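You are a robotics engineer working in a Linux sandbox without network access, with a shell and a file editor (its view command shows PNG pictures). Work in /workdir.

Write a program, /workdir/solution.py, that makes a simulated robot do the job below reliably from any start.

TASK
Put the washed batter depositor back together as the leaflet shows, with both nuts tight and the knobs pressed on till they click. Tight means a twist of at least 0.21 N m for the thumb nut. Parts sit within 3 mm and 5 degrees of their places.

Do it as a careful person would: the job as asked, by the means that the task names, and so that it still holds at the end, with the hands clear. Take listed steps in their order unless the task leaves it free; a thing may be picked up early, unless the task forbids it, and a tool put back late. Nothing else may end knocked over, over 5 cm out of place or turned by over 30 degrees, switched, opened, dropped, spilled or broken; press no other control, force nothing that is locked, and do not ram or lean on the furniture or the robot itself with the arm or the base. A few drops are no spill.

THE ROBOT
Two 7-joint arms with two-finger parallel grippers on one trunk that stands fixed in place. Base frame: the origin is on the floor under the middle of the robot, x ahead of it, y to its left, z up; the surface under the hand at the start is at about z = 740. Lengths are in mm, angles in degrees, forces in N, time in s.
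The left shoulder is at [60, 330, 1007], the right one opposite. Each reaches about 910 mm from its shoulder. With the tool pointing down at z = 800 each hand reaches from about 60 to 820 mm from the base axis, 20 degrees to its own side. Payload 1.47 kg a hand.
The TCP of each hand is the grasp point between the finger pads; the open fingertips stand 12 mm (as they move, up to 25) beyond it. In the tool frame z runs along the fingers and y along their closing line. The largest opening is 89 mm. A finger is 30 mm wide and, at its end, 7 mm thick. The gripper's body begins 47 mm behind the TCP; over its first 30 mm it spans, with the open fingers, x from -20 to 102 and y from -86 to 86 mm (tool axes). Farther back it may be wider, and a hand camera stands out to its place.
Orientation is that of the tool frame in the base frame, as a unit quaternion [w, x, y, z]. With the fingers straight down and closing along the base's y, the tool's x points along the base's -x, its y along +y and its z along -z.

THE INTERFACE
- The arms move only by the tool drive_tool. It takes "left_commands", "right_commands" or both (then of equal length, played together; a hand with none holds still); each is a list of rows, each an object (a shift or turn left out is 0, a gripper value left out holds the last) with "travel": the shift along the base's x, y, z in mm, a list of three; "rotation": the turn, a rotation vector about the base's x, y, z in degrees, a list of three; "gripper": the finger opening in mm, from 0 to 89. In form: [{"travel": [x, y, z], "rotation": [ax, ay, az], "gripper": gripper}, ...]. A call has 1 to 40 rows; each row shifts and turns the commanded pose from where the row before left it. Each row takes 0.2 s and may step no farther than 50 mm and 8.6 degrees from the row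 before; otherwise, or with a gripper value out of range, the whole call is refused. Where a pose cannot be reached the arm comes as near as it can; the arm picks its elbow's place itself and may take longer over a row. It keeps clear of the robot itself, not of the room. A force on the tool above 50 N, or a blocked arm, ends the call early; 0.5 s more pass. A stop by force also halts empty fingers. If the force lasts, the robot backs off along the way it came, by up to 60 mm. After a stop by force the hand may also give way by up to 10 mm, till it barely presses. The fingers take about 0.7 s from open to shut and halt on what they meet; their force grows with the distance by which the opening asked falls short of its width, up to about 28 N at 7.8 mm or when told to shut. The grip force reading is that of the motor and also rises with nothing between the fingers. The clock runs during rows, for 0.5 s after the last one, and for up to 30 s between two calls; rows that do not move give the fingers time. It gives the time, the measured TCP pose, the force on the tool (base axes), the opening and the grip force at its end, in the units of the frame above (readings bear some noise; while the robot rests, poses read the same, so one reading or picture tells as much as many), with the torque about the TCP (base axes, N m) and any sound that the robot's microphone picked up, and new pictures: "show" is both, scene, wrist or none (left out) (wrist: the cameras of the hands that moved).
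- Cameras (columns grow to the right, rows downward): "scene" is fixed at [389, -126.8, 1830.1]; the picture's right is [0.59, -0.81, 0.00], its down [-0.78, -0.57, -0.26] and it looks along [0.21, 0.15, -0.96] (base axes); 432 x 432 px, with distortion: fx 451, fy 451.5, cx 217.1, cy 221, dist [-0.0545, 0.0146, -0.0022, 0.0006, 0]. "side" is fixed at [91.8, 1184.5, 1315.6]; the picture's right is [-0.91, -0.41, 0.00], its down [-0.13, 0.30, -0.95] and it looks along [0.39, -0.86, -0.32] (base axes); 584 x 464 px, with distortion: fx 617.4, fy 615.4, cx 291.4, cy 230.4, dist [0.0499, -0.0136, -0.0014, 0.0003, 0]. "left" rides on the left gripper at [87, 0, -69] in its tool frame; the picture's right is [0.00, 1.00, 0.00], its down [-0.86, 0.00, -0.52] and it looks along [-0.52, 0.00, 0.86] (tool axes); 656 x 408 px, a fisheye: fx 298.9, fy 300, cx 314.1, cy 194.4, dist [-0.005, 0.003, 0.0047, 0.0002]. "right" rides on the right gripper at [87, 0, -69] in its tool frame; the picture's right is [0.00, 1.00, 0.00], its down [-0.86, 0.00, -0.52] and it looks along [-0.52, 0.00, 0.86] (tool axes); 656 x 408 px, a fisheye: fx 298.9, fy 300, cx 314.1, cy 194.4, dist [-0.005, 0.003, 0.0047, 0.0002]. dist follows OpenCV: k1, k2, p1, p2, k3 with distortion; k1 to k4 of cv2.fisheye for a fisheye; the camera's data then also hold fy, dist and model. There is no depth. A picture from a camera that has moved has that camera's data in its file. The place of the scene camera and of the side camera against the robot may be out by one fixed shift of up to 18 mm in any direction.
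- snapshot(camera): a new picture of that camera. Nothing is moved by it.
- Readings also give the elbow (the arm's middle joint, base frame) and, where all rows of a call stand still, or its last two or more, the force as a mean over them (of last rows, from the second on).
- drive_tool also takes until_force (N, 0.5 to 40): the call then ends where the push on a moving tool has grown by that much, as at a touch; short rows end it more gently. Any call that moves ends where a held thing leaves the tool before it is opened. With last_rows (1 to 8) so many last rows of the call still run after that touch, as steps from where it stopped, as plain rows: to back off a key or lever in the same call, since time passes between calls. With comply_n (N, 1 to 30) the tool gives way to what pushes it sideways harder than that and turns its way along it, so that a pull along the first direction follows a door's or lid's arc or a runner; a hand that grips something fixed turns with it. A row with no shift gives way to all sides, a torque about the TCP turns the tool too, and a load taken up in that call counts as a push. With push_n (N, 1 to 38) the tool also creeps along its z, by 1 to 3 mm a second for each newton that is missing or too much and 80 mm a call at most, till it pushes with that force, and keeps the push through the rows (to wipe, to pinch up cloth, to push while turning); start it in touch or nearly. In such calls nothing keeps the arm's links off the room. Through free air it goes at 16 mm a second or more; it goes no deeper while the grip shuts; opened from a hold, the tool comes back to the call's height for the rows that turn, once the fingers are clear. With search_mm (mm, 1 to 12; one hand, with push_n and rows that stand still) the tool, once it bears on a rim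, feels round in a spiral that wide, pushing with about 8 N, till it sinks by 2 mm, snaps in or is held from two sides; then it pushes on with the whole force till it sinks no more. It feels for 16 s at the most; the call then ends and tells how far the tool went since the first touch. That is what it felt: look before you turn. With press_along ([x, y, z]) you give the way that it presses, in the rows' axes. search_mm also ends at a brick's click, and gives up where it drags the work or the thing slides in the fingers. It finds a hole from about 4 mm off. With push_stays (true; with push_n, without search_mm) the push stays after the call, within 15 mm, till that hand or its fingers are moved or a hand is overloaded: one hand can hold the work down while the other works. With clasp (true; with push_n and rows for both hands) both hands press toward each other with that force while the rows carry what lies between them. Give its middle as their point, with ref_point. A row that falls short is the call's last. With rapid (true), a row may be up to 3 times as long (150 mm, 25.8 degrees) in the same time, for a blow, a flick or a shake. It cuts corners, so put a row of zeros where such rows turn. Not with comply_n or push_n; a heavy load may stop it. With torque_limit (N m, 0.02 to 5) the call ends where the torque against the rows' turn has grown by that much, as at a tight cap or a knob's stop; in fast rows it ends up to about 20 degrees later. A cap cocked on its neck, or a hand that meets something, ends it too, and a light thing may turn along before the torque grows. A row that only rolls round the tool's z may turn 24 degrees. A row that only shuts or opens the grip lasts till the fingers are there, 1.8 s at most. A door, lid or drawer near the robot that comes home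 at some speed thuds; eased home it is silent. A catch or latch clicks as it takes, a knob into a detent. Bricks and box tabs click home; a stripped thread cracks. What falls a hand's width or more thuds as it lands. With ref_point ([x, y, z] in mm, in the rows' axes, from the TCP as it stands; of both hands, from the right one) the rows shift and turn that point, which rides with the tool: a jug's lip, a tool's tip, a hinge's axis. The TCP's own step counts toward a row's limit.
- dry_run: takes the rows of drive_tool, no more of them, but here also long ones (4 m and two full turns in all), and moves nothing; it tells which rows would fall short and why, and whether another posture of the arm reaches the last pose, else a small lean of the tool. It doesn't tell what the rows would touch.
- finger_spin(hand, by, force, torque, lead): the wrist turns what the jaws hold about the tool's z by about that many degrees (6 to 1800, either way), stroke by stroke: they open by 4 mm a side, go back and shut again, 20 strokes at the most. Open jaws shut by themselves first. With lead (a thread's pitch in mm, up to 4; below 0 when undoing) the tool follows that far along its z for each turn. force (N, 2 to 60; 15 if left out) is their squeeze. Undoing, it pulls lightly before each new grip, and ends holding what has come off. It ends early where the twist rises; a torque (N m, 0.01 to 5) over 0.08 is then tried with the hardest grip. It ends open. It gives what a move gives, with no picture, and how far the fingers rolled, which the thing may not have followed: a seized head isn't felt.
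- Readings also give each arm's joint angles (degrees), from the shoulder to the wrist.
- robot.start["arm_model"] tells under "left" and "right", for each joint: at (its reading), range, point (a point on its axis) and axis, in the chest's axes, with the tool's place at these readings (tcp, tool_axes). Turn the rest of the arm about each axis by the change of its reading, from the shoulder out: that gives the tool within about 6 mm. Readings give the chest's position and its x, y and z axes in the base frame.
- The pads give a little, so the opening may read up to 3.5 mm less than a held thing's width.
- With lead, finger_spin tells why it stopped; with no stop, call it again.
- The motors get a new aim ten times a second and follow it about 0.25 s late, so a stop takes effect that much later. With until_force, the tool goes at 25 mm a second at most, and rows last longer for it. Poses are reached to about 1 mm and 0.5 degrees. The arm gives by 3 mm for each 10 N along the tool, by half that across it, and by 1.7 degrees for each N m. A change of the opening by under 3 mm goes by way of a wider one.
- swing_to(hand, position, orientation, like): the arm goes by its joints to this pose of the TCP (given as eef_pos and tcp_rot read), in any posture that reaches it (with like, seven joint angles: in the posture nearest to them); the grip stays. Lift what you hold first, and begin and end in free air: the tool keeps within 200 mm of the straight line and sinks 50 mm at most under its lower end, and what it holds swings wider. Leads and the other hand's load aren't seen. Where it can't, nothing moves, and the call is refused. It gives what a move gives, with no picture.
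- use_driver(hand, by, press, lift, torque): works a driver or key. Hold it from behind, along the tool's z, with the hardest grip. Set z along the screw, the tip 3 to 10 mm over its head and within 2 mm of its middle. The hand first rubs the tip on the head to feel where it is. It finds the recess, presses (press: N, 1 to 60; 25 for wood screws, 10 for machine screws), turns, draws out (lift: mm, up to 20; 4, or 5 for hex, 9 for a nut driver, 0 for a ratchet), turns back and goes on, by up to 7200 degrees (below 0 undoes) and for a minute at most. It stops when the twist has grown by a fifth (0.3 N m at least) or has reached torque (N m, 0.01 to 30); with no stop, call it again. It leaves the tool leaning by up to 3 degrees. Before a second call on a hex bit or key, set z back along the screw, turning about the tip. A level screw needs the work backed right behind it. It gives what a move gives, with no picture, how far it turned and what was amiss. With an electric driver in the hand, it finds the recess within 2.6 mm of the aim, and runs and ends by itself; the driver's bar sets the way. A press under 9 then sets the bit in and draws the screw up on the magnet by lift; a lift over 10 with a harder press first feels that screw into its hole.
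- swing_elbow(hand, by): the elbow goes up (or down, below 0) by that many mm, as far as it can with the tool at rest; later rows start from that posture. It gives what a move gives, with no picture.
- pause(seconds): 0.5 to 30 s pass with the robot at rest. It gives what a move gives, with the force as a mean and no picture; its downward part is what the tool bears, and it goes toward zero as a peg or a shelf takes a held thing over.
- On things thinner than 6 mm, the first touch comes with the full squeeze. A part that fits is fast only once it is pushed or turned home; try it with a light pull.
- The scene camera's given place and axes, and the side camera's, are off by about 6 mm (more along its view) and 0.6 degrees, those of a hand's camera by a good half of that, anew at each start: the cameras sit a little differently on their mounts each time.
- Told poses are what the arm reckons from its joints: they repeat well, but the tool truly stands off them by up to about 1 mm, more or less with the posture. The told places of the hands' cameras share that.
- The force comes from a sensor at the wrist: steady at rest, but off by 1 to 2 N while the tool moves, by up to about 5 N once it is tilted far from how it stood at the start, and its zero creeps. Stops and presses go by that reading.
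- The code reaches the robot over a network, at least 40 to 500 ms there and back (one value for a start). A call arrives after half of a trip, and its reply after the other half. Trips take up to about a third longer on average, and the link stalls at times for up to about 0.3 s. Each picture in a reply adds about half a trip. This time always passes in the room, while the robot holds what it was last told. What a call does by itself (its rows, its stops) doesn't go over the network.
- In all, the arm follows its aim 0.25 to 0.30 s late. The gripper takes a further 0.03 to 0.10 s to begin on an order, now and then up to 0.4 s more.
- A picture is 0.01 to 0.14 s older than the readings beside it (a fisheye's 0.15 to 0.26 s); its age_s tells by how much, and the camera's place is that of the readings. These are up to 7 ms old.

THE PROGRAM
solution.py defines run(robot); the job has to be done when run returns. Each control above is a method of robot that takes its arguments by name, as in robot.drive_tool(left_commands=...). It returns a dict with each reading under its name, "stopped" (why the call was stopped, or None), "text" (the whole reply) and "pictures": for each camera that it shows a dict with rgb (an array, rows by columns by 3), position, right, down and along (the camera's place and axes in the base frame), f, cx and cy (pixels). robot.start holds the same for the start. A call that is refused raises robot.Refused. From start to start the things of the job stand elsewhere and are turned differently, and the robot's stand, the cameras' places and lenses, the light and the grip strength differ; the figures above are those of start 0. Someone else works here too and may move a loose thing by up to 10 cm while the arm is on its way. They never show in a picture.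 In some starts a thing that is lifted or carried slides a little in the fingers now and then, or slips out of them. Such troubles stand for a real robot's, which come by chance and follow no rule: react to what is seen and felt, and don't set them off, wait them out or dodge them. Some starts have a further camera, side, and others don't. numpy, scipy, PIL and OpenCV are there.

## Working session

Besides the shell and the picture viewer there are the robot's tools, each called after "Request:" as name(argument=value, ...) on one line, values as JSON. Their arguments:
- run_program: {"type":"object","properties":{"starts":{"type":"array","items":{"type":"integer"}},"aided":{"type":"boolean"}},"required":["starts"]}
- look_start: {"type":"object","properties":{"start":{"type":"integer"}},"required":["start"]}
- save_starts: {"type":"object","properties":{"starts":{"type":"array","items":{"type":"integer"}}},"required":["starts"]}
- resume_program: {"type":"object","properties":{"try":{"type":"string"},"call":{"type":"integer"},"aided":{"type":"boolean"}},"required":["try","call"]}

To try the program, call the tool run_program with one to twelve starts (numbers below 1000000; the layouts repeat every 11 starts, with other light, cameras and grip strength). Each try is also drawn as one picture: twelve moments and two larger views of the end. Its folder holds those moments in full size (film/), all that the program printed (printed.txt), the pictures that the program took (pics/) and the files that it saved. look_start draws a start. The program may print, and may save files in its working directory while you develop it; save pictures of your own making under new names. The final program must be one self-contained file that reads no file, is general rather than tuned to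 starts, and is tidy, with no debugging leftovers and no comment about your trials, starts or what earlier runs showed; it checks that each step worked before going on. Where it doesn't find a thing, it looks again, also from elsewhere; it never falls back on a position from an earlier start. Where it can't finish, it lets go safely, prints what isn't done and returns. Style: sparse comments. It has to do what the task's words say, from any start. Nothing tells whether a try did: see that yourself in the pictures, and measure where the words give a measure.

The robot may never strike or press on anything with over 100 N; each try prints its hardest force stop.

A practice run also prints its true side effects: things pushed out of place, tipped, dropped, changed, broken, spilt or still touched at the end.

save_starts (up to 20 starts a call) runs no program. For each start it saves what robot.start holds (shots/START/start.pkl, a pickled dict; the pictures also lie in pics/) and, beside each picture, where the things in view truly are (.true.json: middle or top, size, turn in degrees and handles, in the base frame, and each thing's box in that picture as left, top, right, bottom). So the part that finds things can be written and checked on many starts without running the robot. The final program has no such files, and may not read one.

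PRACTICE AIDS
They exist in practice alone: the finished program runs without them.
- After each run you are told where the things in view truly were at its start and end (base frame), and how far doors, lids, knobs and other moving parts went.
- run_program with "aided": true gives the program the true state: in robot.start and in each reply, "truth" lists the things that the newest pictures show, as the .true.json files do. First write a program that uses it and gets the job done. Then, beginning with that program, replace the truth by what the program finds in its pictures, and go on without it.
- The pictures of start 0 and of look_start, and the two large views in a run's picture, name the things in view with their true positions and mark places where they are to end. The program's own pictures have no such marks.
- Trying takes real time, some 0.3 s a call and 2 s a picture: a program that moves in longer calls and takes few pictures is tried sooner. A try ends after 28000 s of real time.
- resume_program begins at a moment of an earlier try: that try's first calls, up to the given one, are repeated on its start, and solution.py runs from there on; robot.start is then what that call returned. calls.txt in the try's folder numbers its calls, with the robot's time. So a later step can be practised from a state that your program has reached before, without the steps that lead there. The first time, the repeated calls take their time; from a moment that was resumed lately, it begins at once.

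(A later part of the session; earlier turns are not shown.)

```bash
cd /workdir && cat src/a_geom.py && cat w42.py w43.py
```

```text
"""Puts the batter depositor together with two arms and their wrist cameras."""
from collections import namedtuple
from copy import copy

import cv2
import numpy as np
from scipy.optimize import linear_sum_assignment
from scipy.spatial.transform import Rotation

UP = np.array([0.0, 0.0, 1.0])
TABLE = 740.0
ZONE = (240.0, 960.0, -720.0, 780.0)


class Trouble(Exception):
    """A move, a grip or a check did not go as it should."""


# ---------------------------------------------------------------- geometry

def unit(v):
    return v / (np.linalg.norm(v, axis=-1, keepdims=True) + 1e-12)


def wrap(angle):
    return (angle + 180.0) % 360.0 - 180.0


def pose(at=(0, 0, 0), turn=np.eye(3)):
    T = np.eye(4)
    T[:3, :3], T[:3, 3] = turn, at
    return T


def spin(vector):
    return Rotation.from_rotvec(vector, degrees=True).as_matrix()


def turn_of(R):
    return Rotation.from_matrix(R).as_rotvec(degrees=True)


def apply(T, points):
    return np.asarray(points) @ T[:3, :3].T + T[:3, 3]


def raised(T, by):
    return pose(UP * by) @ T


def lean_of(T):
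    return np.degrees(np.arccos(np.clip(T[2, 2], -1, 1)))


def yaw_of(T):
    return np.degrees(np.arctan2(T[1, 0], T[0, 0]))


def tool_axes(psi, tilt):
    """Fingers down, the camera toward the bearing psi, the fingers leaning that way by tilt."""
    u = np.array([np.cos(np.radians(psi)), np.sin(np.radians(psi)), 0.0])
    c, s = np.cos(np.radians(tilt)), np.sin(np.radians(tilt))
    return np.column_stack([u * c + UP * s, [u[1], -u[0], 0.0], u * s - UP * c])


def tool_angles(T):
    return (np.degrees(np.arctan2(T[0, 1], -T[1, 1])), np.degrees(np.arctan2(T[2, 0], -T[2, 2])))


def circle(r, z, x=0.0, y=0.0, n=40):
    a = np.arange(n) * 2 * np.pi / n
    return np.column_stack([x + r * np.cos(a), y + r * np.sin(a), np.full(n, float(z))])


def lathe(*profile, y=0.0):
    return np.vstack([circle(r, z, 0.0, y) for r, z in profile])


def block(xs, ys, zs):
    return np.array([[x, y, z] for x in xs for y in ys for z in zs], float)


def slab(width, length, *zs):
    return block((-width / 2, width / 2), (-length / 2, length / 2), zs)


class Shape:
    """Convex solids that show, from the bottom up; round marks on and under them; solids that hardly show."""

    def __init__(self, colour, solids, marks=(), faint=(), face=None, under=()):
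        self.colour, self.solids, self.bulk, self.face = colour, solids, solids + list(faint), face or self
        self.marks = [(*mark, 1) for mark in marks] + [(*mark, -1) for mark in under]
        self.points, self.all_points = np.vstack(solids), np.vstack(self.bulk)
        self.middle = (self.points.min(0) + self.points.max(0)) / 2
        self.radius = np.hypot(*self.points[:, :2].T).max()
        self.height = self.all_points[:, 2].max()

    def resting(self, level, lean=0.0, bearing=0.0):
        """Its pose on a level surface, with its middle over the origin."""
        R = spin(UP * bearing) @ spin([0, lean, 0])
        return pose([*-(R @ self.middle)[:2], level - (self.all_points @ R[2]).min()], R)

    def outline(self, T, eye, count=70):
        """Points of the edges seen from the eye, with their outward normals."""
        eye = apply(np.linalg.inv(T), eye)
        w = unit(self.middle - eye)
        u = unit(np.cross(w, [0.6, 0.8, 0.01]))
        basis = np.column_stack([u, np.cross(w, u), w])

        def flat(points):
            q = (points - eye) @ basis
            return q[:, :2] / np.maximum(q[:, 2:], 1.0)

        def hull(points):
            return points[cv2.convexHull(np.float32(flat(points) * 100), returnPoints=False).ravel()]

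        loops = [hull(s) for s in self.solids]
        edges = [(i, loop, 1) for i, loop in enumerate(loops)]
        edges += [(i, hull(mark), -1) for i, mark, facing in self.marks if facing * unit(eye - mark.mean(0))[2] > 0.15]
        sides = [np.roll(loop, -1, 0) - loop for _, loop, _ in edges]
        lengths = [np.linalg.norm(s, axis=1) for s in sides]
        step = sum(n.sum() for n in lengths) / count
        points, normals = [], []
        for (i, loop, sign), side, length in zip(edges, sides, lengths):
            ends = np.cumsum(length)
            n = max(10, int(ends[-1] / step))
            s = (np.arange(n) + 0.5) * ends[-1] / n
            k = np.searchsorted(ends, s)
            p = loop[k] + side[k] * (1 - (ends[k] - s) / length[k])[:, None]
            normal = unit(np.cross(side[k], p - eye)) * sign
            probe, seen = flat(p + normal), np.ones(n, bool)
            for j, other in enumerate(loops):
                if (i - j) * w[2] > 0 or (j != i and self.colour and sign > 0):
                    a = flat(other)
                    d, q = np.roll(a, -1, 0) - a, probe[:, None] - a
                    seen &= (d[:, 0] * q[..., 1] - d[:, 1] * q[..., 0]).min(1) < 0
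            points.append(p[seen])
            normals.append(normal[seen])
        return apply(T, np.vstack(points)), np.vstack(normals) @ T[:3, :3].T


PITCH, STUD = 62.0, 122.0
SHELF, POST_TOP, STUD_TOP = 66.0, 125.0, 149.0
SLOTS = (-PITCH, 0.0, PITCH)
POSTS = [lathe((7.5, 6), (7.5, POST_TOP), y=y) for y in (-STUD, STUD)]
STUDS = [lathe((4, POST_TOP), (4, STUD_TOP), y=y) for y in (-STUD, STUD)]
FRAME_TOPS = [slab(90.1, 300.2, 6.9), slab(60.4, 276.3, SHELF)]
FRAME = Shape('metal', FRAME_TOPS)
FRAME_EDGES = Shape(None, FRAME_TOPS + POSTS + STUDS,
                    [(1, circle(15.4, SHELF, 0, y)) for y in SLOTS]
                    + [(0, circle(3.6, 8.5, x, y)) for x in (-36, 36) for y in (-142, 142)])
RING = lathe((17.8, 0), (18.4, 0.6), (18.4, 5.2), (17.6, 6))
KNOB = lathe((12, 0.4), (12, 17.3), (8, 21))
SHAFT = lathe((7.5, 16), (7.5, 85))
ROD_END = [lathe((4, 85), (4, 104.3)), circle(2.8, 104.8)]
PLATE_HOLES = [(0, circle(19.65, 8, 0, y)) for y in SLOTS]
STUD_HOLES = [(0, circle(4.6, 8, 0, y)) for y in (-STUD, STUD)]
SHAPES = {
    'nozzle': Shape('teal', [lathe((5, 0), (15, 20), (15, 28)), lathe((22.9, 28), (22.9, 42.8), (21, 44))],
                    face=Shape(None, [lathe((23.2, 27.8), (23.2, 43.5), (20.8, 44))],
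                               [(0, circle(19.6, 41.6)), (0, circle(7.8, 30.4))])),
    'ring': Shape('red', [RING], face=Shape(None, [RING], [(0, circle(7.8, 5.9))])),
    'barrel': Shape('white', [lathe((23, 45), (23, 50))], faint=[lathe((19, 0), (19, 64))],
                    face=Shape(None, [lathe((23.2, 43.7), (23.2, 50))])),
    'plate': Shape('metal', [slab(54, 276, 8.0)], PLATE_HOLES, [slab(54, 276, 0.0)],
                   Shape(None, [slab(54, 276, 0.0, 8.0)], PLATE_HOLES + STUD_HOLES)),
    'nut': Shape('yellow', [lathe((8, 0), (8, 6)), lathe((13.6, 6.5), (13.6, 18))],
                 face=Shape(None, [circle(13.6, 17.9)], [(0, circle(4, 17.9))])),
    'piston': Shape('white', [lathe((15.5, 13), (15.5, 16)), SHAFT],
                    faint=[lathe((15.5, 0), (15.5, 13)), lathe((4, 85), (4, 105))],
                    face=Shape(None, [lathe((15.4, 13.8), (15.4, 16.3)), SHAFT] + ROD_END)),
    'bar': Shape('dark', [slab(24, 160, 0.0, 8.0)],
                 face=Shape(None, [slab(24, 160, 0.0, 8.0)], [(0, circle(4.5, 8, 0, y)) for y in SLOTS])),
    'knob': Shape('red', [KNOB], face=Shape(None, [KNOB])),
}

# the edges by which a part is known from any side
ALL_ROUND = {
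    'barrel': Shape(None, [lathe((19, 0), (19, 43)), lathe((23.2, 43.7), (23.2, 50))]),
    'nut': Shape(None, [lathe((8, 0), (8, 6)), lathe((13.7, 6.2), (13.7, 17.9))],
                 marks=[(1, circle(4, 17.9)), (1, circle(13.6, 17.9))],
                 under=[(0, circle(4, 0)), (0, circle(8, 0)), (1, circle(13.6, 6.2))]),
    'knob': Shape(None, [KNOB], [(0, circle(8, 21))], under=[(0, circle(4, 0)), (0, circle(12, 0))]),
}
IN_PLACE = {'ring': Shape(None, [circle(7.8, 5.9)]),
            'piston': Shape(None, [lathe((7.5, 66), (7.5, 85))] + ROD_END)}

# width, grip: the part's width and height where it is gripped; floor: what the fingers stay above; depth: most pad
# beyond the grip; tilt: most lean of the tool when fitting; seat: the part's height on the frame; entry: length of
# the fit; slots: its places along the frame; leans: how it may lie once it has fallen
Spec = namedtuple('Spec', 'width grip floor depth tilt seat entry slots leans')
SPECS = {
    'nozzle': Spec(46, 38.0, 28, 8, 62, 38.0, 28, SLOTS, (59, 180)),
    'ring': Spec(37, 4.5, 0, 3, 13, 69.0, 13, SLOTS, ()),
    'barrel': Spec(38, 58.0, 50, 7, 36, 75.0, 7, SLOTS, (85, 180)),
    'plate': Spec(54, 4.0, -9, 7, 36, 125.0, 24, (0.0,), ()),
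    'nut': Spec(28, 12.0, 3, 7, 0, 133.0, 16, (-STUD, STUD), (49, 90, 180)),
    'piston': Spec(15, 78.0, 65, 11, 42, 75.0, 64, SLOTS, (96,)),
    'bar': Spec(24, 4.0, -9, 7, 36, 160.0, 20, (0.0,), ()),
    'knob': Spec(24, 12.0, 1, 9, 36, 168.0, 12, SLOTS, (90, 180)),
}
FALLEN_GRIPS = {'nozzle': (46, 36.0), 'barrel': (46, 47.0), 'nut': (28, 12.0), 'piston': (15, 72.0), 'knob': (24, 10.0)}
# where along a lying part the fingers may catch hold of it, and how far past its axis they then reach
CATCHES = {'nozzle': ((30, 6),), 'barrel': ((32, 7), (14, 7), (50, 7)), 'nut': ((10, 6),), 'knob': ((10, 6),),
           'piston': ((8, -9), (8, 6), (50, 5), (85, 4))}
FLAT, FASTENERS = ('plate', 'bar'), ('nut', 'knob')
# points at which a part shows its own colour from above
BARE = {'nozzle': circle(13, 31), 'ring': circle(11, 6), 'barrel': circle(21.3, 50), 'nut': circle(8.5, 18),
        'knob': circle(5, 21), 'piston': block([0], [0], np.arange(70, 100, 2)),
        'plate': block((-18, 0, 18), (-105, -92, -31, 31, 92, 105), [8]),
        'bar': block((-7, 0, 7), (-73, -45, -18, 18, 45, 73), [8])}
REST_TOP = 16.0


# ---------------------------------------------------------------- the gripper

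CAMERA_MOUNT = pose((86.7, -0.1, -69.56), np.array([[0, -0.8558, -0.5173], [1, 0, 0], [0, -0.5173, 0.8558]]))


def fingertip(width):
    """How far the fingertips stand beyond the TCP at this opening."""
    return np.sqrt(55.0 ** 2 - (35.465 - (88.8 - width) / 2) ** 2) - 30.0


def gripper_boxes(width):
    """The fingers' boxes and the body's boxes in the tool frame, as (x, y, z) ranges."""
    y, z = width / 2, fingertip(width)
    finger = [((-15.3, 15.3), (y, y + 7.5), (z - 38, z)),
              ((-9, 9), (y + 7, y + 14.5), (z - 38, z - 9)),
              ((-15, 15), (y, y + 22), (z - 50, z - 36)),
              ((-15, 15), (y + 8, min(y + 51, 87)), (-66, z - 47))]
    fingers = finger + [(xs, (-ys[1], -ys[0]), zs) for xs, ys, zs in finger]
    body = [((-24, 27), (-50, 50), (-100, -49)), ((-38, 38), (-52, 52), (-150, -100)),
            ((-61, -30), (-17, 17), (-122, -82)), ((72, 111), (-15, 15), (-96, -56)),
            ((30, 80), (-9, 9), (-130, -78)), ((-46, 46), (-54, 54), (-290, -150))]
    return fingers, body


def skin(box, step):
    """Points spread over the faces of a box."""
    ticks = [np.linspace(a, b, int(np.ceil((b - a) / step)) + 1) for a, b in box]
    points = np.stack(np.meshgrid(*ticks), -1).reshape(-1, 3)
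    return points[(np.isclose(points, points.min(0)) | np.isclose(points, points.max(0))).any(1)]


FINGER_LINES = [((-15.2, 0.4, -33), (-15.2, 0.4, -5), (0, -1, 0), 12),
                ((-11, 0.4, -0.7), (11, 0.4, -0.7), (0, -1, 0), 12),
                ((15.0, 3, -1.3), (15.0, 6, -1.3), (0, 0, 1), 4),
                ((15.45, 7.3, -2), (15.45, 7.3, -9), (0, 1, 0), 5),
                ((7.5, 14.3, -15), (7.5, 14.3, -27), (0, 1, 0), 7)]


def finger_edges(width):
    """The fingers' edges that the hand's own camera sees, with their outward normals."""
    tip = np.array([0, width / 2 - 0.004 * (88.8 - width), fingertip(width)])
    points, normals = [], []
    for mirror in (np.array([1, 1, 1.0]), np.array([1, -1, 1.0])):
        for a, b, out, n in FINGER_LINES:
            p = (np.linspace(a, b, n) + tip) * mirror
            normal = unit(np.cross(p[-1] - p[0], p - CAMERA_MOUNT[:3, 3]))
            points.append(p)
            normals.append(normal * np.sign(normal @ (out * mirror))[:, None])
    return np.vstack(points), np.vstack(normals)


def hold(kind, width, height, tilt, limits):
    """The tool's pose in a part's frame for a grip at this tilt, with as much pad on the part as the limits allow.

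    Each limit is the tool's tilt over a surface and the grip's height above that surface."""
    side, depth = np.meshgrid(np.arange(-14, 14.1, 0.5), np.arange(0.5, SPECS[kind].depth + 0.1, 0.5))
    worth = np.minimum(15.3 - abs(side), 10) * depth - 0.01 * abs(side)
    for angle, room in limits:
        t = np.radians(angle)
        worth *= 15.3 * abs(np.sin(t)) + side * np.sin(t) + depth * np.cos(t) < room - 1.49
    if not worth.any():
        return None
    R, k = tool_axes(90 if kind in FLAT else 0, tilt), worth.argmax()
    return pose(UP * height - R @ [side.flat[k], 0, fingertip(width) - depth.flat[k]], R)
from w37 import *
import lib
lib.log=lambda *a:None
def nutviews(run,base,calls):
    R=records(run); job=load(run); out=[]
    for n in calls:
        r=R[n-base][2]
        for side,p in (decoded(r).get('pictures') or {}).items():
            v=View(p,r[side+'_width'],job.arms[side=='left'].fix); v.call=n; v.level=job.arms[side=='left'].frame[2,3]; out.append(v)
    return out
if __name__=='__main__':
    S=ALL_ROUND['nut']; ims=[]
    for v,at in zip(nutviews('034_start136',150,(156,621,625,714,808,818,821,925,943,947)),[(757.4,-33)]+[(389.6,-19)]*7+[(520,0)]*2):
        T,m=fit(S,pose((*at,0))@SHAPES['nut'].resting(v.level,180),[v],SLIDE,stiff=0.05); print(v.call,T[:3,3],round(m,2))
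        c=apply(T,S.middle); r=int(20/v.pixel(c))
        ims.append(np.vstack([cv2.resize(crop(v,c,r,8,130,sh),(300,300)) for sh in ([],[(S,T)])]))
    cv2.imwrite('v/a.png',np.vstack([np.hstack(ims[:5]),np.hstack(ims[5:])]))
from w42 import *
def model(rc,rh,hc,R,zl,rb):
    return Shape(None,[lathe((rc,0),(rc,hc)),lathe((R,zl),(R,17.9))],marks=[(1,circle(4,17.9)),(1,circle(13.6,17.9))],under=[(0,circle(rh,0)),(0,circle(rc,0)),(1,circle(rb,zl))])
V=nutviews('034_start136',150,(154,156,621,625,714,808,812,818,821,910,912,920,925,943,947))
Ts=[pose((*((757.4,-33) if v.call<200 else (520.8,1.5) if v.call>930 else (390.2,-19.4)),0))@SHAPES['nut'].resting(v.level,180) for v in V]
def ev(x): return [fit(model(*x),T,[v],SLIDE,(2,1,0.7),0.05)[1] for v,T in zip(V,Ts)]
x=np.array([9,4.6,6,13.7,6.5,13.6]); best=np.mean(ev(x)); print(np.mean(ev([8,4,6,13.7,6.2,13.6])),best)
for step in (0.4,0.2,0.2):
    for i in range(6):
        for d in (step,-step):
            while True:
                y=x.copy(); y[i]+=d; m=np.mean(ev(y))
                if m>best+0.002: x,best=y,m
                else: break
    print(x,round(best,3))
print(np.round(ev(x),2).tolist())
```

```bash
cd /workdir && cat src/d_room.py
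```

```text
# ---------------------------------------------------------------- the room

CORNER, CELL, CELLS = np.array([120.0, -860.0]), 2.0, (520, 860)


def disc(diameter):
    return cv2.getStructuringElement(cv2.MORPH_ELLIPSE, (2 * int(diameter / 2) + 1,) * 2)


def cell_of(points):
    ij = np.rint((np.asarray(points)[..., :2] - CORNER) / CELL).astype(int)
    return np.clip(ij[..., 0], 0, CELLS[0] - 1), np.clip(ij[..., 1], 0, CELLS[1] - 1)


def footprint(points):
    return cv2.convexHull(np.int32(np.column_stack(cell_of(points)[::-1])))


def under(points, grow):
    """The cells under these points and round them."""
    mask = cv2.fillConvexPoly(np.zeros(CELLS, np.uint8), footprint(points), 1)
    return cv2.dilate(mask, disc(2 * grow / CELL)) > 0


def zone_round(point, reach):
    return point[0] - reach, point[0] + reach, point[1] - reach, point[1] + reach


def postures(kind, step):
    """The leans and bearings in which a part may lie, upright first."""
    return [(lean, bearing) for lean in (0,) + SPECS[kind].leans
            for bearing in range(0, 360, step if lean % 180 else 360)]


class Part:
    def __init__(self, kind, T, score=0.0, slot=None):
        self.kind, self.shape, self.spec = kind, SHAPES[kind], SPECS[kind]
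        self.T, self.score, self.slot = T, score, slot
        self.misses, self.relays, self.tried = 0, 0, ()

    @property
    def at(self):
        return apply(self.T, self.shape.middle)

    @property
    def points(self):
        return apply(self.T, self.shape.all_points)

    @property
    def fallen(self):
        return self.kind not in FLAT and lean_of(self.T) > 40

    @property
    def form(self):
        """The shape by which its pose is measured."""
        return ALL_ROUND.get(self.kind, self.shape) if self.fallen else self.shape.face

    def locate(self, T, views, moves, reaches, stiff):
        """Its pose and match. From some sides the glass of a lying barrel hardly shows, and its collar has to do."""
        forms = (self.form, self.shape) if self.kind == 'barrel' and self.fallen else (self.form,)
        return max((fit(form, T, views, moves, reaches, stiff) for form in forms), key=lambda f: f[1])

    @property
    def moves(self):
        """The ways in which its pose on the table is open."""
        if self.kind in FLAT:
            return SLIDE_AND_TURN
        if not 40 < lean_of(self.T) < 155:
            return SLIDE
        return np.vstack([SLIDE_AND_TURN, np.r_[0, 0, 0, unit(np.cross(UP, self.T[:3, 2]))]])

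    def examine(self, views):
        """The best pose and its match, of all the ways in which a part that looks much alike in them may lie."""
        fits, ray = [], self.at - views[0].eye
        for lean, bearing in postures(self.kind, 30):
            rest = self.shape.resting(self.points[:, 2].min(), lean, bearing)
            at = self.at + ray * (apply(rest, self.shape.middle) - self.at)[2] / ray[2]
            moves = SLIDE_AND_TURN if lean % 180 else SLIDE
            T, match = fit(ALL_ROUND[self.kind], pose(at * [1, 1, 0]) @ rest, views, moves, stiff=0.05)
            fits.append((T, match - 0.1 * (lean > 0) * views[0].pixel(at)))
        return max(fits, key=lambda f: f[1])

    def gone(self, view):
        """Whether the view plainly shows the mat where the part should be."""
        size = view.pixel(self.at)
        if size > 0.06 * self.shape.radius + 0.8 or not view.shows(self.at[None])[0]:
            return False
        points, normals = self.shape.outline(self.T, view.eye, 40)
        probes = points - (2.0 if self.kind == 'barrel' else 3.0) * normals
        return view.has('mat', probes).mean() > 0.62 and view.has(self.shape.colour, probes).mean() < 0.2

    def succeed(self, others):
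        """Takes over what was learnt under earlier entries for the same thing."""
        for other in filter(self.clashes, others):
            self.misses, self.relays = max(self.misses, other.misses), max(self.relays, other.relays)
            self.tried = max(self.tried, other.tried, key=len)

    def distance(self, other):
        return np.linalg.norm((self.at - other.at)[:2])

    def clashes(self, other):
        room = 0.72 * (min(self.shape.radius, 40) + min(other.shape.radius, 40))
        return self.shape.colour == other.shape.colour and self.distance(other) < room

    def like(self, other):
        return self.kind == other.kind and (self.kind in FASTENERS or self.T[:3, 2] @ other.T[:3, 2] > 0.7)


class Room:
    """What stands on the table. Space is free where the mat has been seen through it."""
    LEVELS = np.array([3.0, 18.0, 33.0, 48.0])

    def __init__(self, frame):
        xs, ys = (CORNER[i] + 0.5 * CELL + np.arange(0, CELLS[i], 2) * CELL for i in (0, 1))
        self.voxels = np.stack(np.meshgrid(xs, ys, TABLE + self.LEVELS, indexing='ij'), -1).astype(np.float32)
        self.mat, self.seen = np.zeros((2,) + self.voxels.shape[:3], np.int16)
        self.frame, self.parts, self.toppled = frame, [], {'nozzle'}
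        self.rails = np.zeros(CELLS, bool)

    def carve(self, view):
        uv = view.project(self.voxels)
        shown = sample(view.clear, uv) > 0
        self.seen += shown
        self.mat += shown & (sample(view.maps['mat'], uv) > 150)

    def vacate(self, part):
        if part.kind not in FLAT and part.points[:, 2].min() < TABLE + 4:
            self.mat[(under(part.points, 3) & ~self.beyond)[::2, ::2]] += 2

    def pin_fixtures(self):
        """Keeps what stands on the mat for good from being worn away by its reflections in later views."""
        free = self.beyond | self.rails | under(apply(self.frame, FRAME_TOPS[0]), 50)
        for part in self.loose():
            free |= under(part.points, 12)
        core = cv2.morphologyEx(np.uint8(self.fixture & ~free), cv2.MORPH_OPEN, disc(16))
        core = cv2.erode(core, disc(3))[::2, ::2, None] & (self.seen > 3) & (self.LEVELS < 40)
        self.mat[core > 0] = -10000

    def chart(self):
        """Works out the heights of the fixtures and of what lies beyond the mat."""
        solid = np.uint8((self.mat < 2) & ((self.mat < 1) | (self.seen > 3))).repeat(2, 0).repeat(2, 1)
        foot = cv2.morphologyEx(solid[..., 0], cv2.MORPH_OPEN, disc(20))
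        labels = cv2.connectedComponents(foot)[1]
        self.beyond = (labels > 0) & np.isin(labels, np.r_[labels[0], labels[-1], labels[:, 0], labels[:, -1]])
        self.fixture = foot > 0
        inside = np.nonzero((~self.beyond[70:330]).mean(0) > 0.5)[0]
        self.sides = CORNER[1] + CELL * inside[[0, -1]]
        beyond = np.uint8(self.beyond)
        near = cv2.dilate(beyond, np.ones((71, 71), np.uint8)) > 0
        low = np.float32((solid * (self.LEVELS + 12)).max(2) * (~near | (solid[..., 0] > 0)))
        for part in self.loose():
            if part.kind not in FLAT and part.score > 1.25 and part.points[:, 2].min() < TABLE + 4:
                low[under(part.points, 3)] = 0
        low[self.rails] = np.minimum(low[self.rails], REST_TOP)
        low[under(apply(self.frame, FRAME_TOPS[0]), 12)] = 0
        low = cv2.morphologyEx(cv2.morphologyEx(low, cv2.MORPH_CLOSE, disc(3)), cv2.MORPH_OPEN, disc(5))
        broad = cv2.dilate(cv2.morphologyEx(beyond, cv2.MORPH_OPEN, np.ones((91, 91), np.uint8)), disc(25)) > 0
        leaning = np.minimum(12 + 2.1 * CELL * cv2.distanceTransform(beyond, cv2.DIST_L2, 5), 280)
        self.ground = np.where(self.beyond, np.where(broad, leaning, 240), low)
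        self.ground[:, :inside[0]] = self.ground[:, inside[-1]:] = 330
        self.ground[:70] = 0

    def tops(self, parts):
        tops = np.full(CELLS, TABLE, np.float32)
        solids = [apply(self.frame, solid) for solid in FRAME_EDGES.solids]
        solids += [apply(p.T, solid) for p in parts for solid in p.shape.bulk]
        for points in sorted(solids, key=lambda points: points[:, 2].max()):
            cv2.fillConvexPoly(tops, footprint(points), points[:, 2].max())
        return tops

    def heights(self, without=None, parts=None):
        """The height of the top of things over each cell, leaving out one part and what it lies on."""
        ground, tops = np.float32(self.ground + TABLE), self.tops([p for p in parts or self.parts if p is not without])
        if without and without.slot is None:
            near, foot = under(without.points, 45) & ~self.beyond, without.points[:, 2].min()
            if without.kind in FLAT:
                ground[near & (self.rails | ~self.fixture)] = TABLE
            else:
                ground[under(without.points, 8) & ~self.fixture] = TABLE
            if foot > TABLE + 5:
                tops[near & (tops < foot + 3) & (tops > foot - 5)] = foot - 5
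                if self.ground[cell_of(without.at)]:
                    ground[near] = np.minimum(ground[near], foot - 5)
        return np.maximum(ground, tops)

    def suited(self, view, kind):
        """For a white part, the view without the pale things that it would not stand out against."""
        if SHAPES[kind].colour != 'white':
            return view
        if view.plain is None:
            tops = np.where(self.beyond, 1, (self.ground - 10) * self.fixture) + TABLE
            tops = np.maximum(tops, self.tops([p for p in self.parts if p.kind in FLAT or p.slot is not None]))
            rays, pale = view.rays(), False
            rays = rays / np.maximum(-rays[..., 2:], 0.05)
            for z in np.arange(TABLE + 0.5, min(tops.max(), view.eye[2]), 6):
                pale = pale | (tops[cell_of(view.eye + rays * (view.eye[2] - z))] > z)
            view.plain = copy(view)
            view.plain.clear = view.clear * cv2.resize(cv2.erode(np.uint8(~pale), disc(3)), view.clear.shape[::-1])
        return view.plain

    def hidden(self, point, eye):
        """Whether the depositor stands between the eye and a point."""
        top = max([SHELF] + [p.spec.seat + p.shape.height for p in self.parts if p.slot is not None])
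        line = apply(np.linalg.inv(self.frame), np.linspace(point, eye, 80))
        within = (abs(line[:, 0]) < 31) & (abs(line[:, 1]) < 139) & (line[:, 2] < top + 3)
        return within.any() and not (within[0] and line[0, 2] > SHELF)

    def loose(self, kind=None):
        return [p for p in self.parts if p.slot is None and kind in (None, p.kind)]

    def open_slots(self, kind):
        return [s for s in SPECS[kind].slots if not any(p.kind == kind and p.slot == s for p in self.parts)]

    def missing(self, kind):
        return len(self.open_slots(kind)) > sum(p.misses < 2 for p in self.loose(kind))

    def spot(self, view, kind, level, zone, aloft=False):
        """The round parts of a kind that the view shows on the mat, or aloft on something at this level."""
        shape, rests = SHAPES[kind], postures(kind, 15)[:None if kind in self.toppled else 1]

        def possible(at):
            barred = self.fixture if shape.colour == 'white' else self.beyond
            return aloft or not (barred[cell_of(at)] or self.hidden(at, view.eye))

        view = view if aloft else self.suited(view, kind)
        hits = [(score, T) for lean, bearing in rests
                for score, T in search(view, shape, shape.resting(level, lean, bearing), zone, 0.42 if lean else 0.5)
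                if possible(apply(T, shape.middle))]
        tried = []
        for score, T in sorted(hits, key=lambda hit: -hit[0]):
            part = Part(kind, T)
            if sum(part.clashes(p) and part.like(p) for p in tried) < 3:
                part.T, match = fit(shape, T, [view], part.moves, stiff=0.1 if part.fallen else 0.02)
                if kind == 'barrel' and part.fallen:
                    part.T, glass = fit(part.form, part.T, [view], SLIDE_AND_TURN, (2, 1), 0.1)
                    body = apply(part.T, block((-7, 0, 7), (-7, 0, 7), (10, 18, 26)))
                    match = 0.5 * match + 0.8 * glass + 0.3 * (view.shows(body) - view.has('mat', body)).mean()
                part.score = score + match - 0.1 * view.pixel(part.at) - 0.12 * part.fallen
                tried.append(part)
        return [part for part in tried if part.score > 1.1]

    def weigh(self, part, views):
        """Refines a find with the nearest views that show it, and rates it by how well they all agree."""
        views = [v for v in views if v.shows(part.points[::9]).mean() > 0.8 and not self.hidden(part.at, v.eye)]
        views = [self.suited(view, part.kind) for view in sorted(views, key=lambda view: view.pixel(part.at))[:4]]
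        if views and part.kind in FASTENERS and part.kind in self.toppled:
            part.T, match = part.examine(views[:2])
            part.score = 0.5 * part.score + match + 0.2
        elif len(views) > 1:
            part.T, match = fit(part.form if part.fallen else part.shape, part.T, views, part.moves, (5, 2.5, 1), 0.1)
            part.score = 0.5 * part.score + match

    def merge(self, found, views):
        """Takes in what was found, and drops what the views show not to be there."""
        for part in self.loose():
            if any(view.pixel(part.at) < 1.2 and view.shows(part.at[None])[0] for view in views):
                part.score = min(part.score, 1.3)
        fresh, kept = [], []
        for part in sorted(found, key=lambda p: -p.score):
            if sum(part.clashes(p) and part.like(p) for p in fresh) < 3:
                self.weigh(part, views)
                fresh.append(part)
        for part in sorted(self.loose() + fresh, key=lambda p: -p.score):
            rival = next((p for p in kept if p.clashes(part)), None)
            if rival:
                rival.succeed([part])
            elif not any(part.gone(view) for view in views):
                if part.score > 1.25 or sum(p.kind == part.kind for p in kept) < len(self.open_slots(part.kind)):
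                    kept.append(part)
        self.parts = [p for p in self.parts if p.slot is not None] + kept

    def notice(self, views, zone=ZONE):
        """Brings the list of loose round parts up to date from views that show the same state."""
        level, kinds = self.frame[2, 3], [k for k in SPECS if k not in FLAT and self.open_slots(k)]
        self.merge([p for view in views for kind in kinds for p in self.spot(view, kind, level, zone)], views)
        kinds = [k for k in kinds if self.missing(k) and k not in self.toppled]
        if kinds:
            self.toppled.update(kinds)
            self.merge([p for view in views for kind in kinds for p in self.spot(view, kind, level, zone)], views)
        self.chart()

    def in_slot(self, kind, seat, views):
        """The pose of the part that the views show at a seat or not far above it, or None."""
        shape, moves, found = IN_PLACE.get(kind, SHAPES[kind].face), np.eye(6)[:3] * [[0.3], [0.3], [1]], []
        for height in np.arange(0, min(SPECS[kind].entry, 30) + 5, 4):
            T, match = fit(shape, raised(seat, height), views, moves, (3, 1.5, 0.7), stiff=1.0)
            colour = max(view.has(SHAPES[kind].colour, apply(T, BARE[kind])).mean() for view in views)
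            found.append((match + 0.3 * colour - 0.004 * height, match, colour, T))
        _, match, colour, T = max(found, key=lambda f: f[0])
        log('  in slot', kind, (T - seat)[:3, 3], match, colour)
        return T if match > 0.45 and colour > 0.42 and np.linalg.norm((T - seat)[:2, 3]) < 3 else None

    def cocked(self, seat, view):
        """The pose of a barrel that leans in its cup, or None."""
        tilts = [spin(UP * bearing) @ spin([0, lean, 0]) for lean in (14, 28) for bearing in range(0, 360, 30)]
        guesses = [seat @ pose(UP * 19 * np.hypot(*R[:2, 2]), R) for R in tilts]
        fits = [fit(ALL_ROUND['barrel'], T, [view], FREE, (4, 2, 1), 0.3) for T in guesses]
        fits = [(T, match) for T, match in fits if match > 0.6 and lean_of(T) > 8 and np.hypot(*(T - seat)[:2, 3]) < 10
                and view.has('white', apply(T, BARE['barrel'])).mean() > 0.75]
        return max(fits, key=lambda f: f[1], default=(None, 0))[0]

    def notice_seated(self, kind, view):
        """Seeks parts that have fallen into their places, or nearly so."""
        for slot in self.open_slots(kind):
            seat = self.frame @ pose((0, slot, SPECS[kind].seat))
            T = self.in_slot(kind, seat, [view])
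            home = T is not None and abs((T - seat)[2, 3]) < 2.5 and kind not in FASTENERS
            if T is None and kind == 'barrel':
                T = self.cocked(seat, view)
            if T is not None:
                part = Part(kind, seat, slot=slot) if home else Part(kind, T, 2.0)
                part.succeed(self.loose(kind))
                self.parts = [p for p in self.parts if p.kind != kind or not p.clashes(part)] + [part]

    def notice_aloft(self, kind, view):
        """Seeks round parts that have fallen onto the depositor or onto something else."""
        fitted, found = [p for p in self.parts if p.slot is not None], []
        tops = self.tops(fitted + [p for p in self.loose() if p.kind in FLAT])
        tops = np.maximum(tops, TABLE + self.ground * self.fixture * ~self.beyond)
        near = under(circle(240, 0, *view.eye[:2]), 0) & (tops > TABLE + 10)
        for level in np.unique(np.rint(tops[near] / 3) * 3):
            top = cv2.morphologyEx(np.uint8(near & (abs(tops - level) < 2)), cv2.MORPH_OPEN, disc(5))
            if top.any():
                spread, cells = cv2.dilate(top, disc(8)), np.argwhere(top) * CELL + CORNER
                zone = np.column_stack([cells.min(0) - 20, cells.max(0) + 20]).ravel()
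                found += [part for part in self.spot(view, kind, np.median(tops[top > 0]), zone, True)
                          if spread[cell_of(part.at)] and part.score > 1.38
                          and not any(part.clashes(p) and part.like(p) for p in fitted)]
        self.merge(found, [view])

    def notice_astray(self, kind, views):
        """Seeks parts that have fallen and are not to be seen on the mat."""
        self.toppled.add(kind)
        if kind in FLAT:
            self.notice_flat(kind, views)
            if any(np.hypot(*(p.T - self.frame)[:2, 3]) < 6 and abs(p.T[:3, 1] @ self.frame[:3, 1]) > 0.997
                   for p in self.loose(kind)):
                self.notice_seated(kind, views[-1])
        else:
            self.notice_seated(kind, views[-1])
            if self.missing(kind):
                self.notice_aloft(kind, views[-1])

    def notice_flat(self, kind, views):
        """Seeks the plate or the bar: on its rest, or if it has fallen at any height and askew."""
        shape, found, astray = SHAPES[kind], [], kind in self.toppled
        barred = self.beyond | (under(apply(self.frame, FRAME_TOPS[1]), 0) & (not astray))
        moves, reaches = (np.eye(6), (8, 6, 4, 2, 1)) if astray else (SLIDE_AND_TURN, (4, 2, 1))
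        for view in views[-1:] if astray else views:
            for level in np.arange(0, shape.height + SPECS[kind].seat + 30, REST_TOP) if astray else [REST_TOP]:
                for T in search_flat(view, kind, self.frame[2, 3] + level, lambda points: barred[cell_of(points)]):
                    T, match = fit(shape.face, T, [view], moves, (6, 3, 1.5, 1), 0.1 if astray else 0.02)
                    inside = apply(T, BARE[kind])
                    inside = inside[view.shows(inside)]
                    if len(inside) > 8 and view.has('mat', inside).mean() < 0.2 and not barred[cell_of(T[:3, 3])]:
                        shade = sample(view.image, view.project(inside))[:, 0]
                        if ((shade < 0.62) == (kind == 'bar')).mean() > 0.8:
                            found.append(Part(kind, T, match - shade.std() / shade.mean()))
        found = sorted(found, key=lambda p: -p.score)[:8]
        for part in found:
            near = sorted(views, key=lambda view: view.pixel(part.at) - view.shows(part.points).mean())[:3]
            part.T, match = fit(shape.face, part.T, near, moves, reaches)
            part.score = (part.score + match) / 2
        log('flat', [(round(p.score, 2), p.at, turn_of(p.T[:3, :3]).round(1)) for p in sorted(found, key=lambda p: -p.score)[:4]])
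        best = max(found, key=lambda p: p.score, default=None)
        if best and best.score > (0.6 if astray else 0.5):
            best.score += 1
            best.succeed(self.loose(kind))
            best.relays = max(best.relays, int(astray))
            self.parts = [p for p in self.parts if p.kind != kind or not p.clashes(best) and p.misses] + [best]
            if not astray:
                self.rails |= under(best.points, 20)
            self.chart()
```

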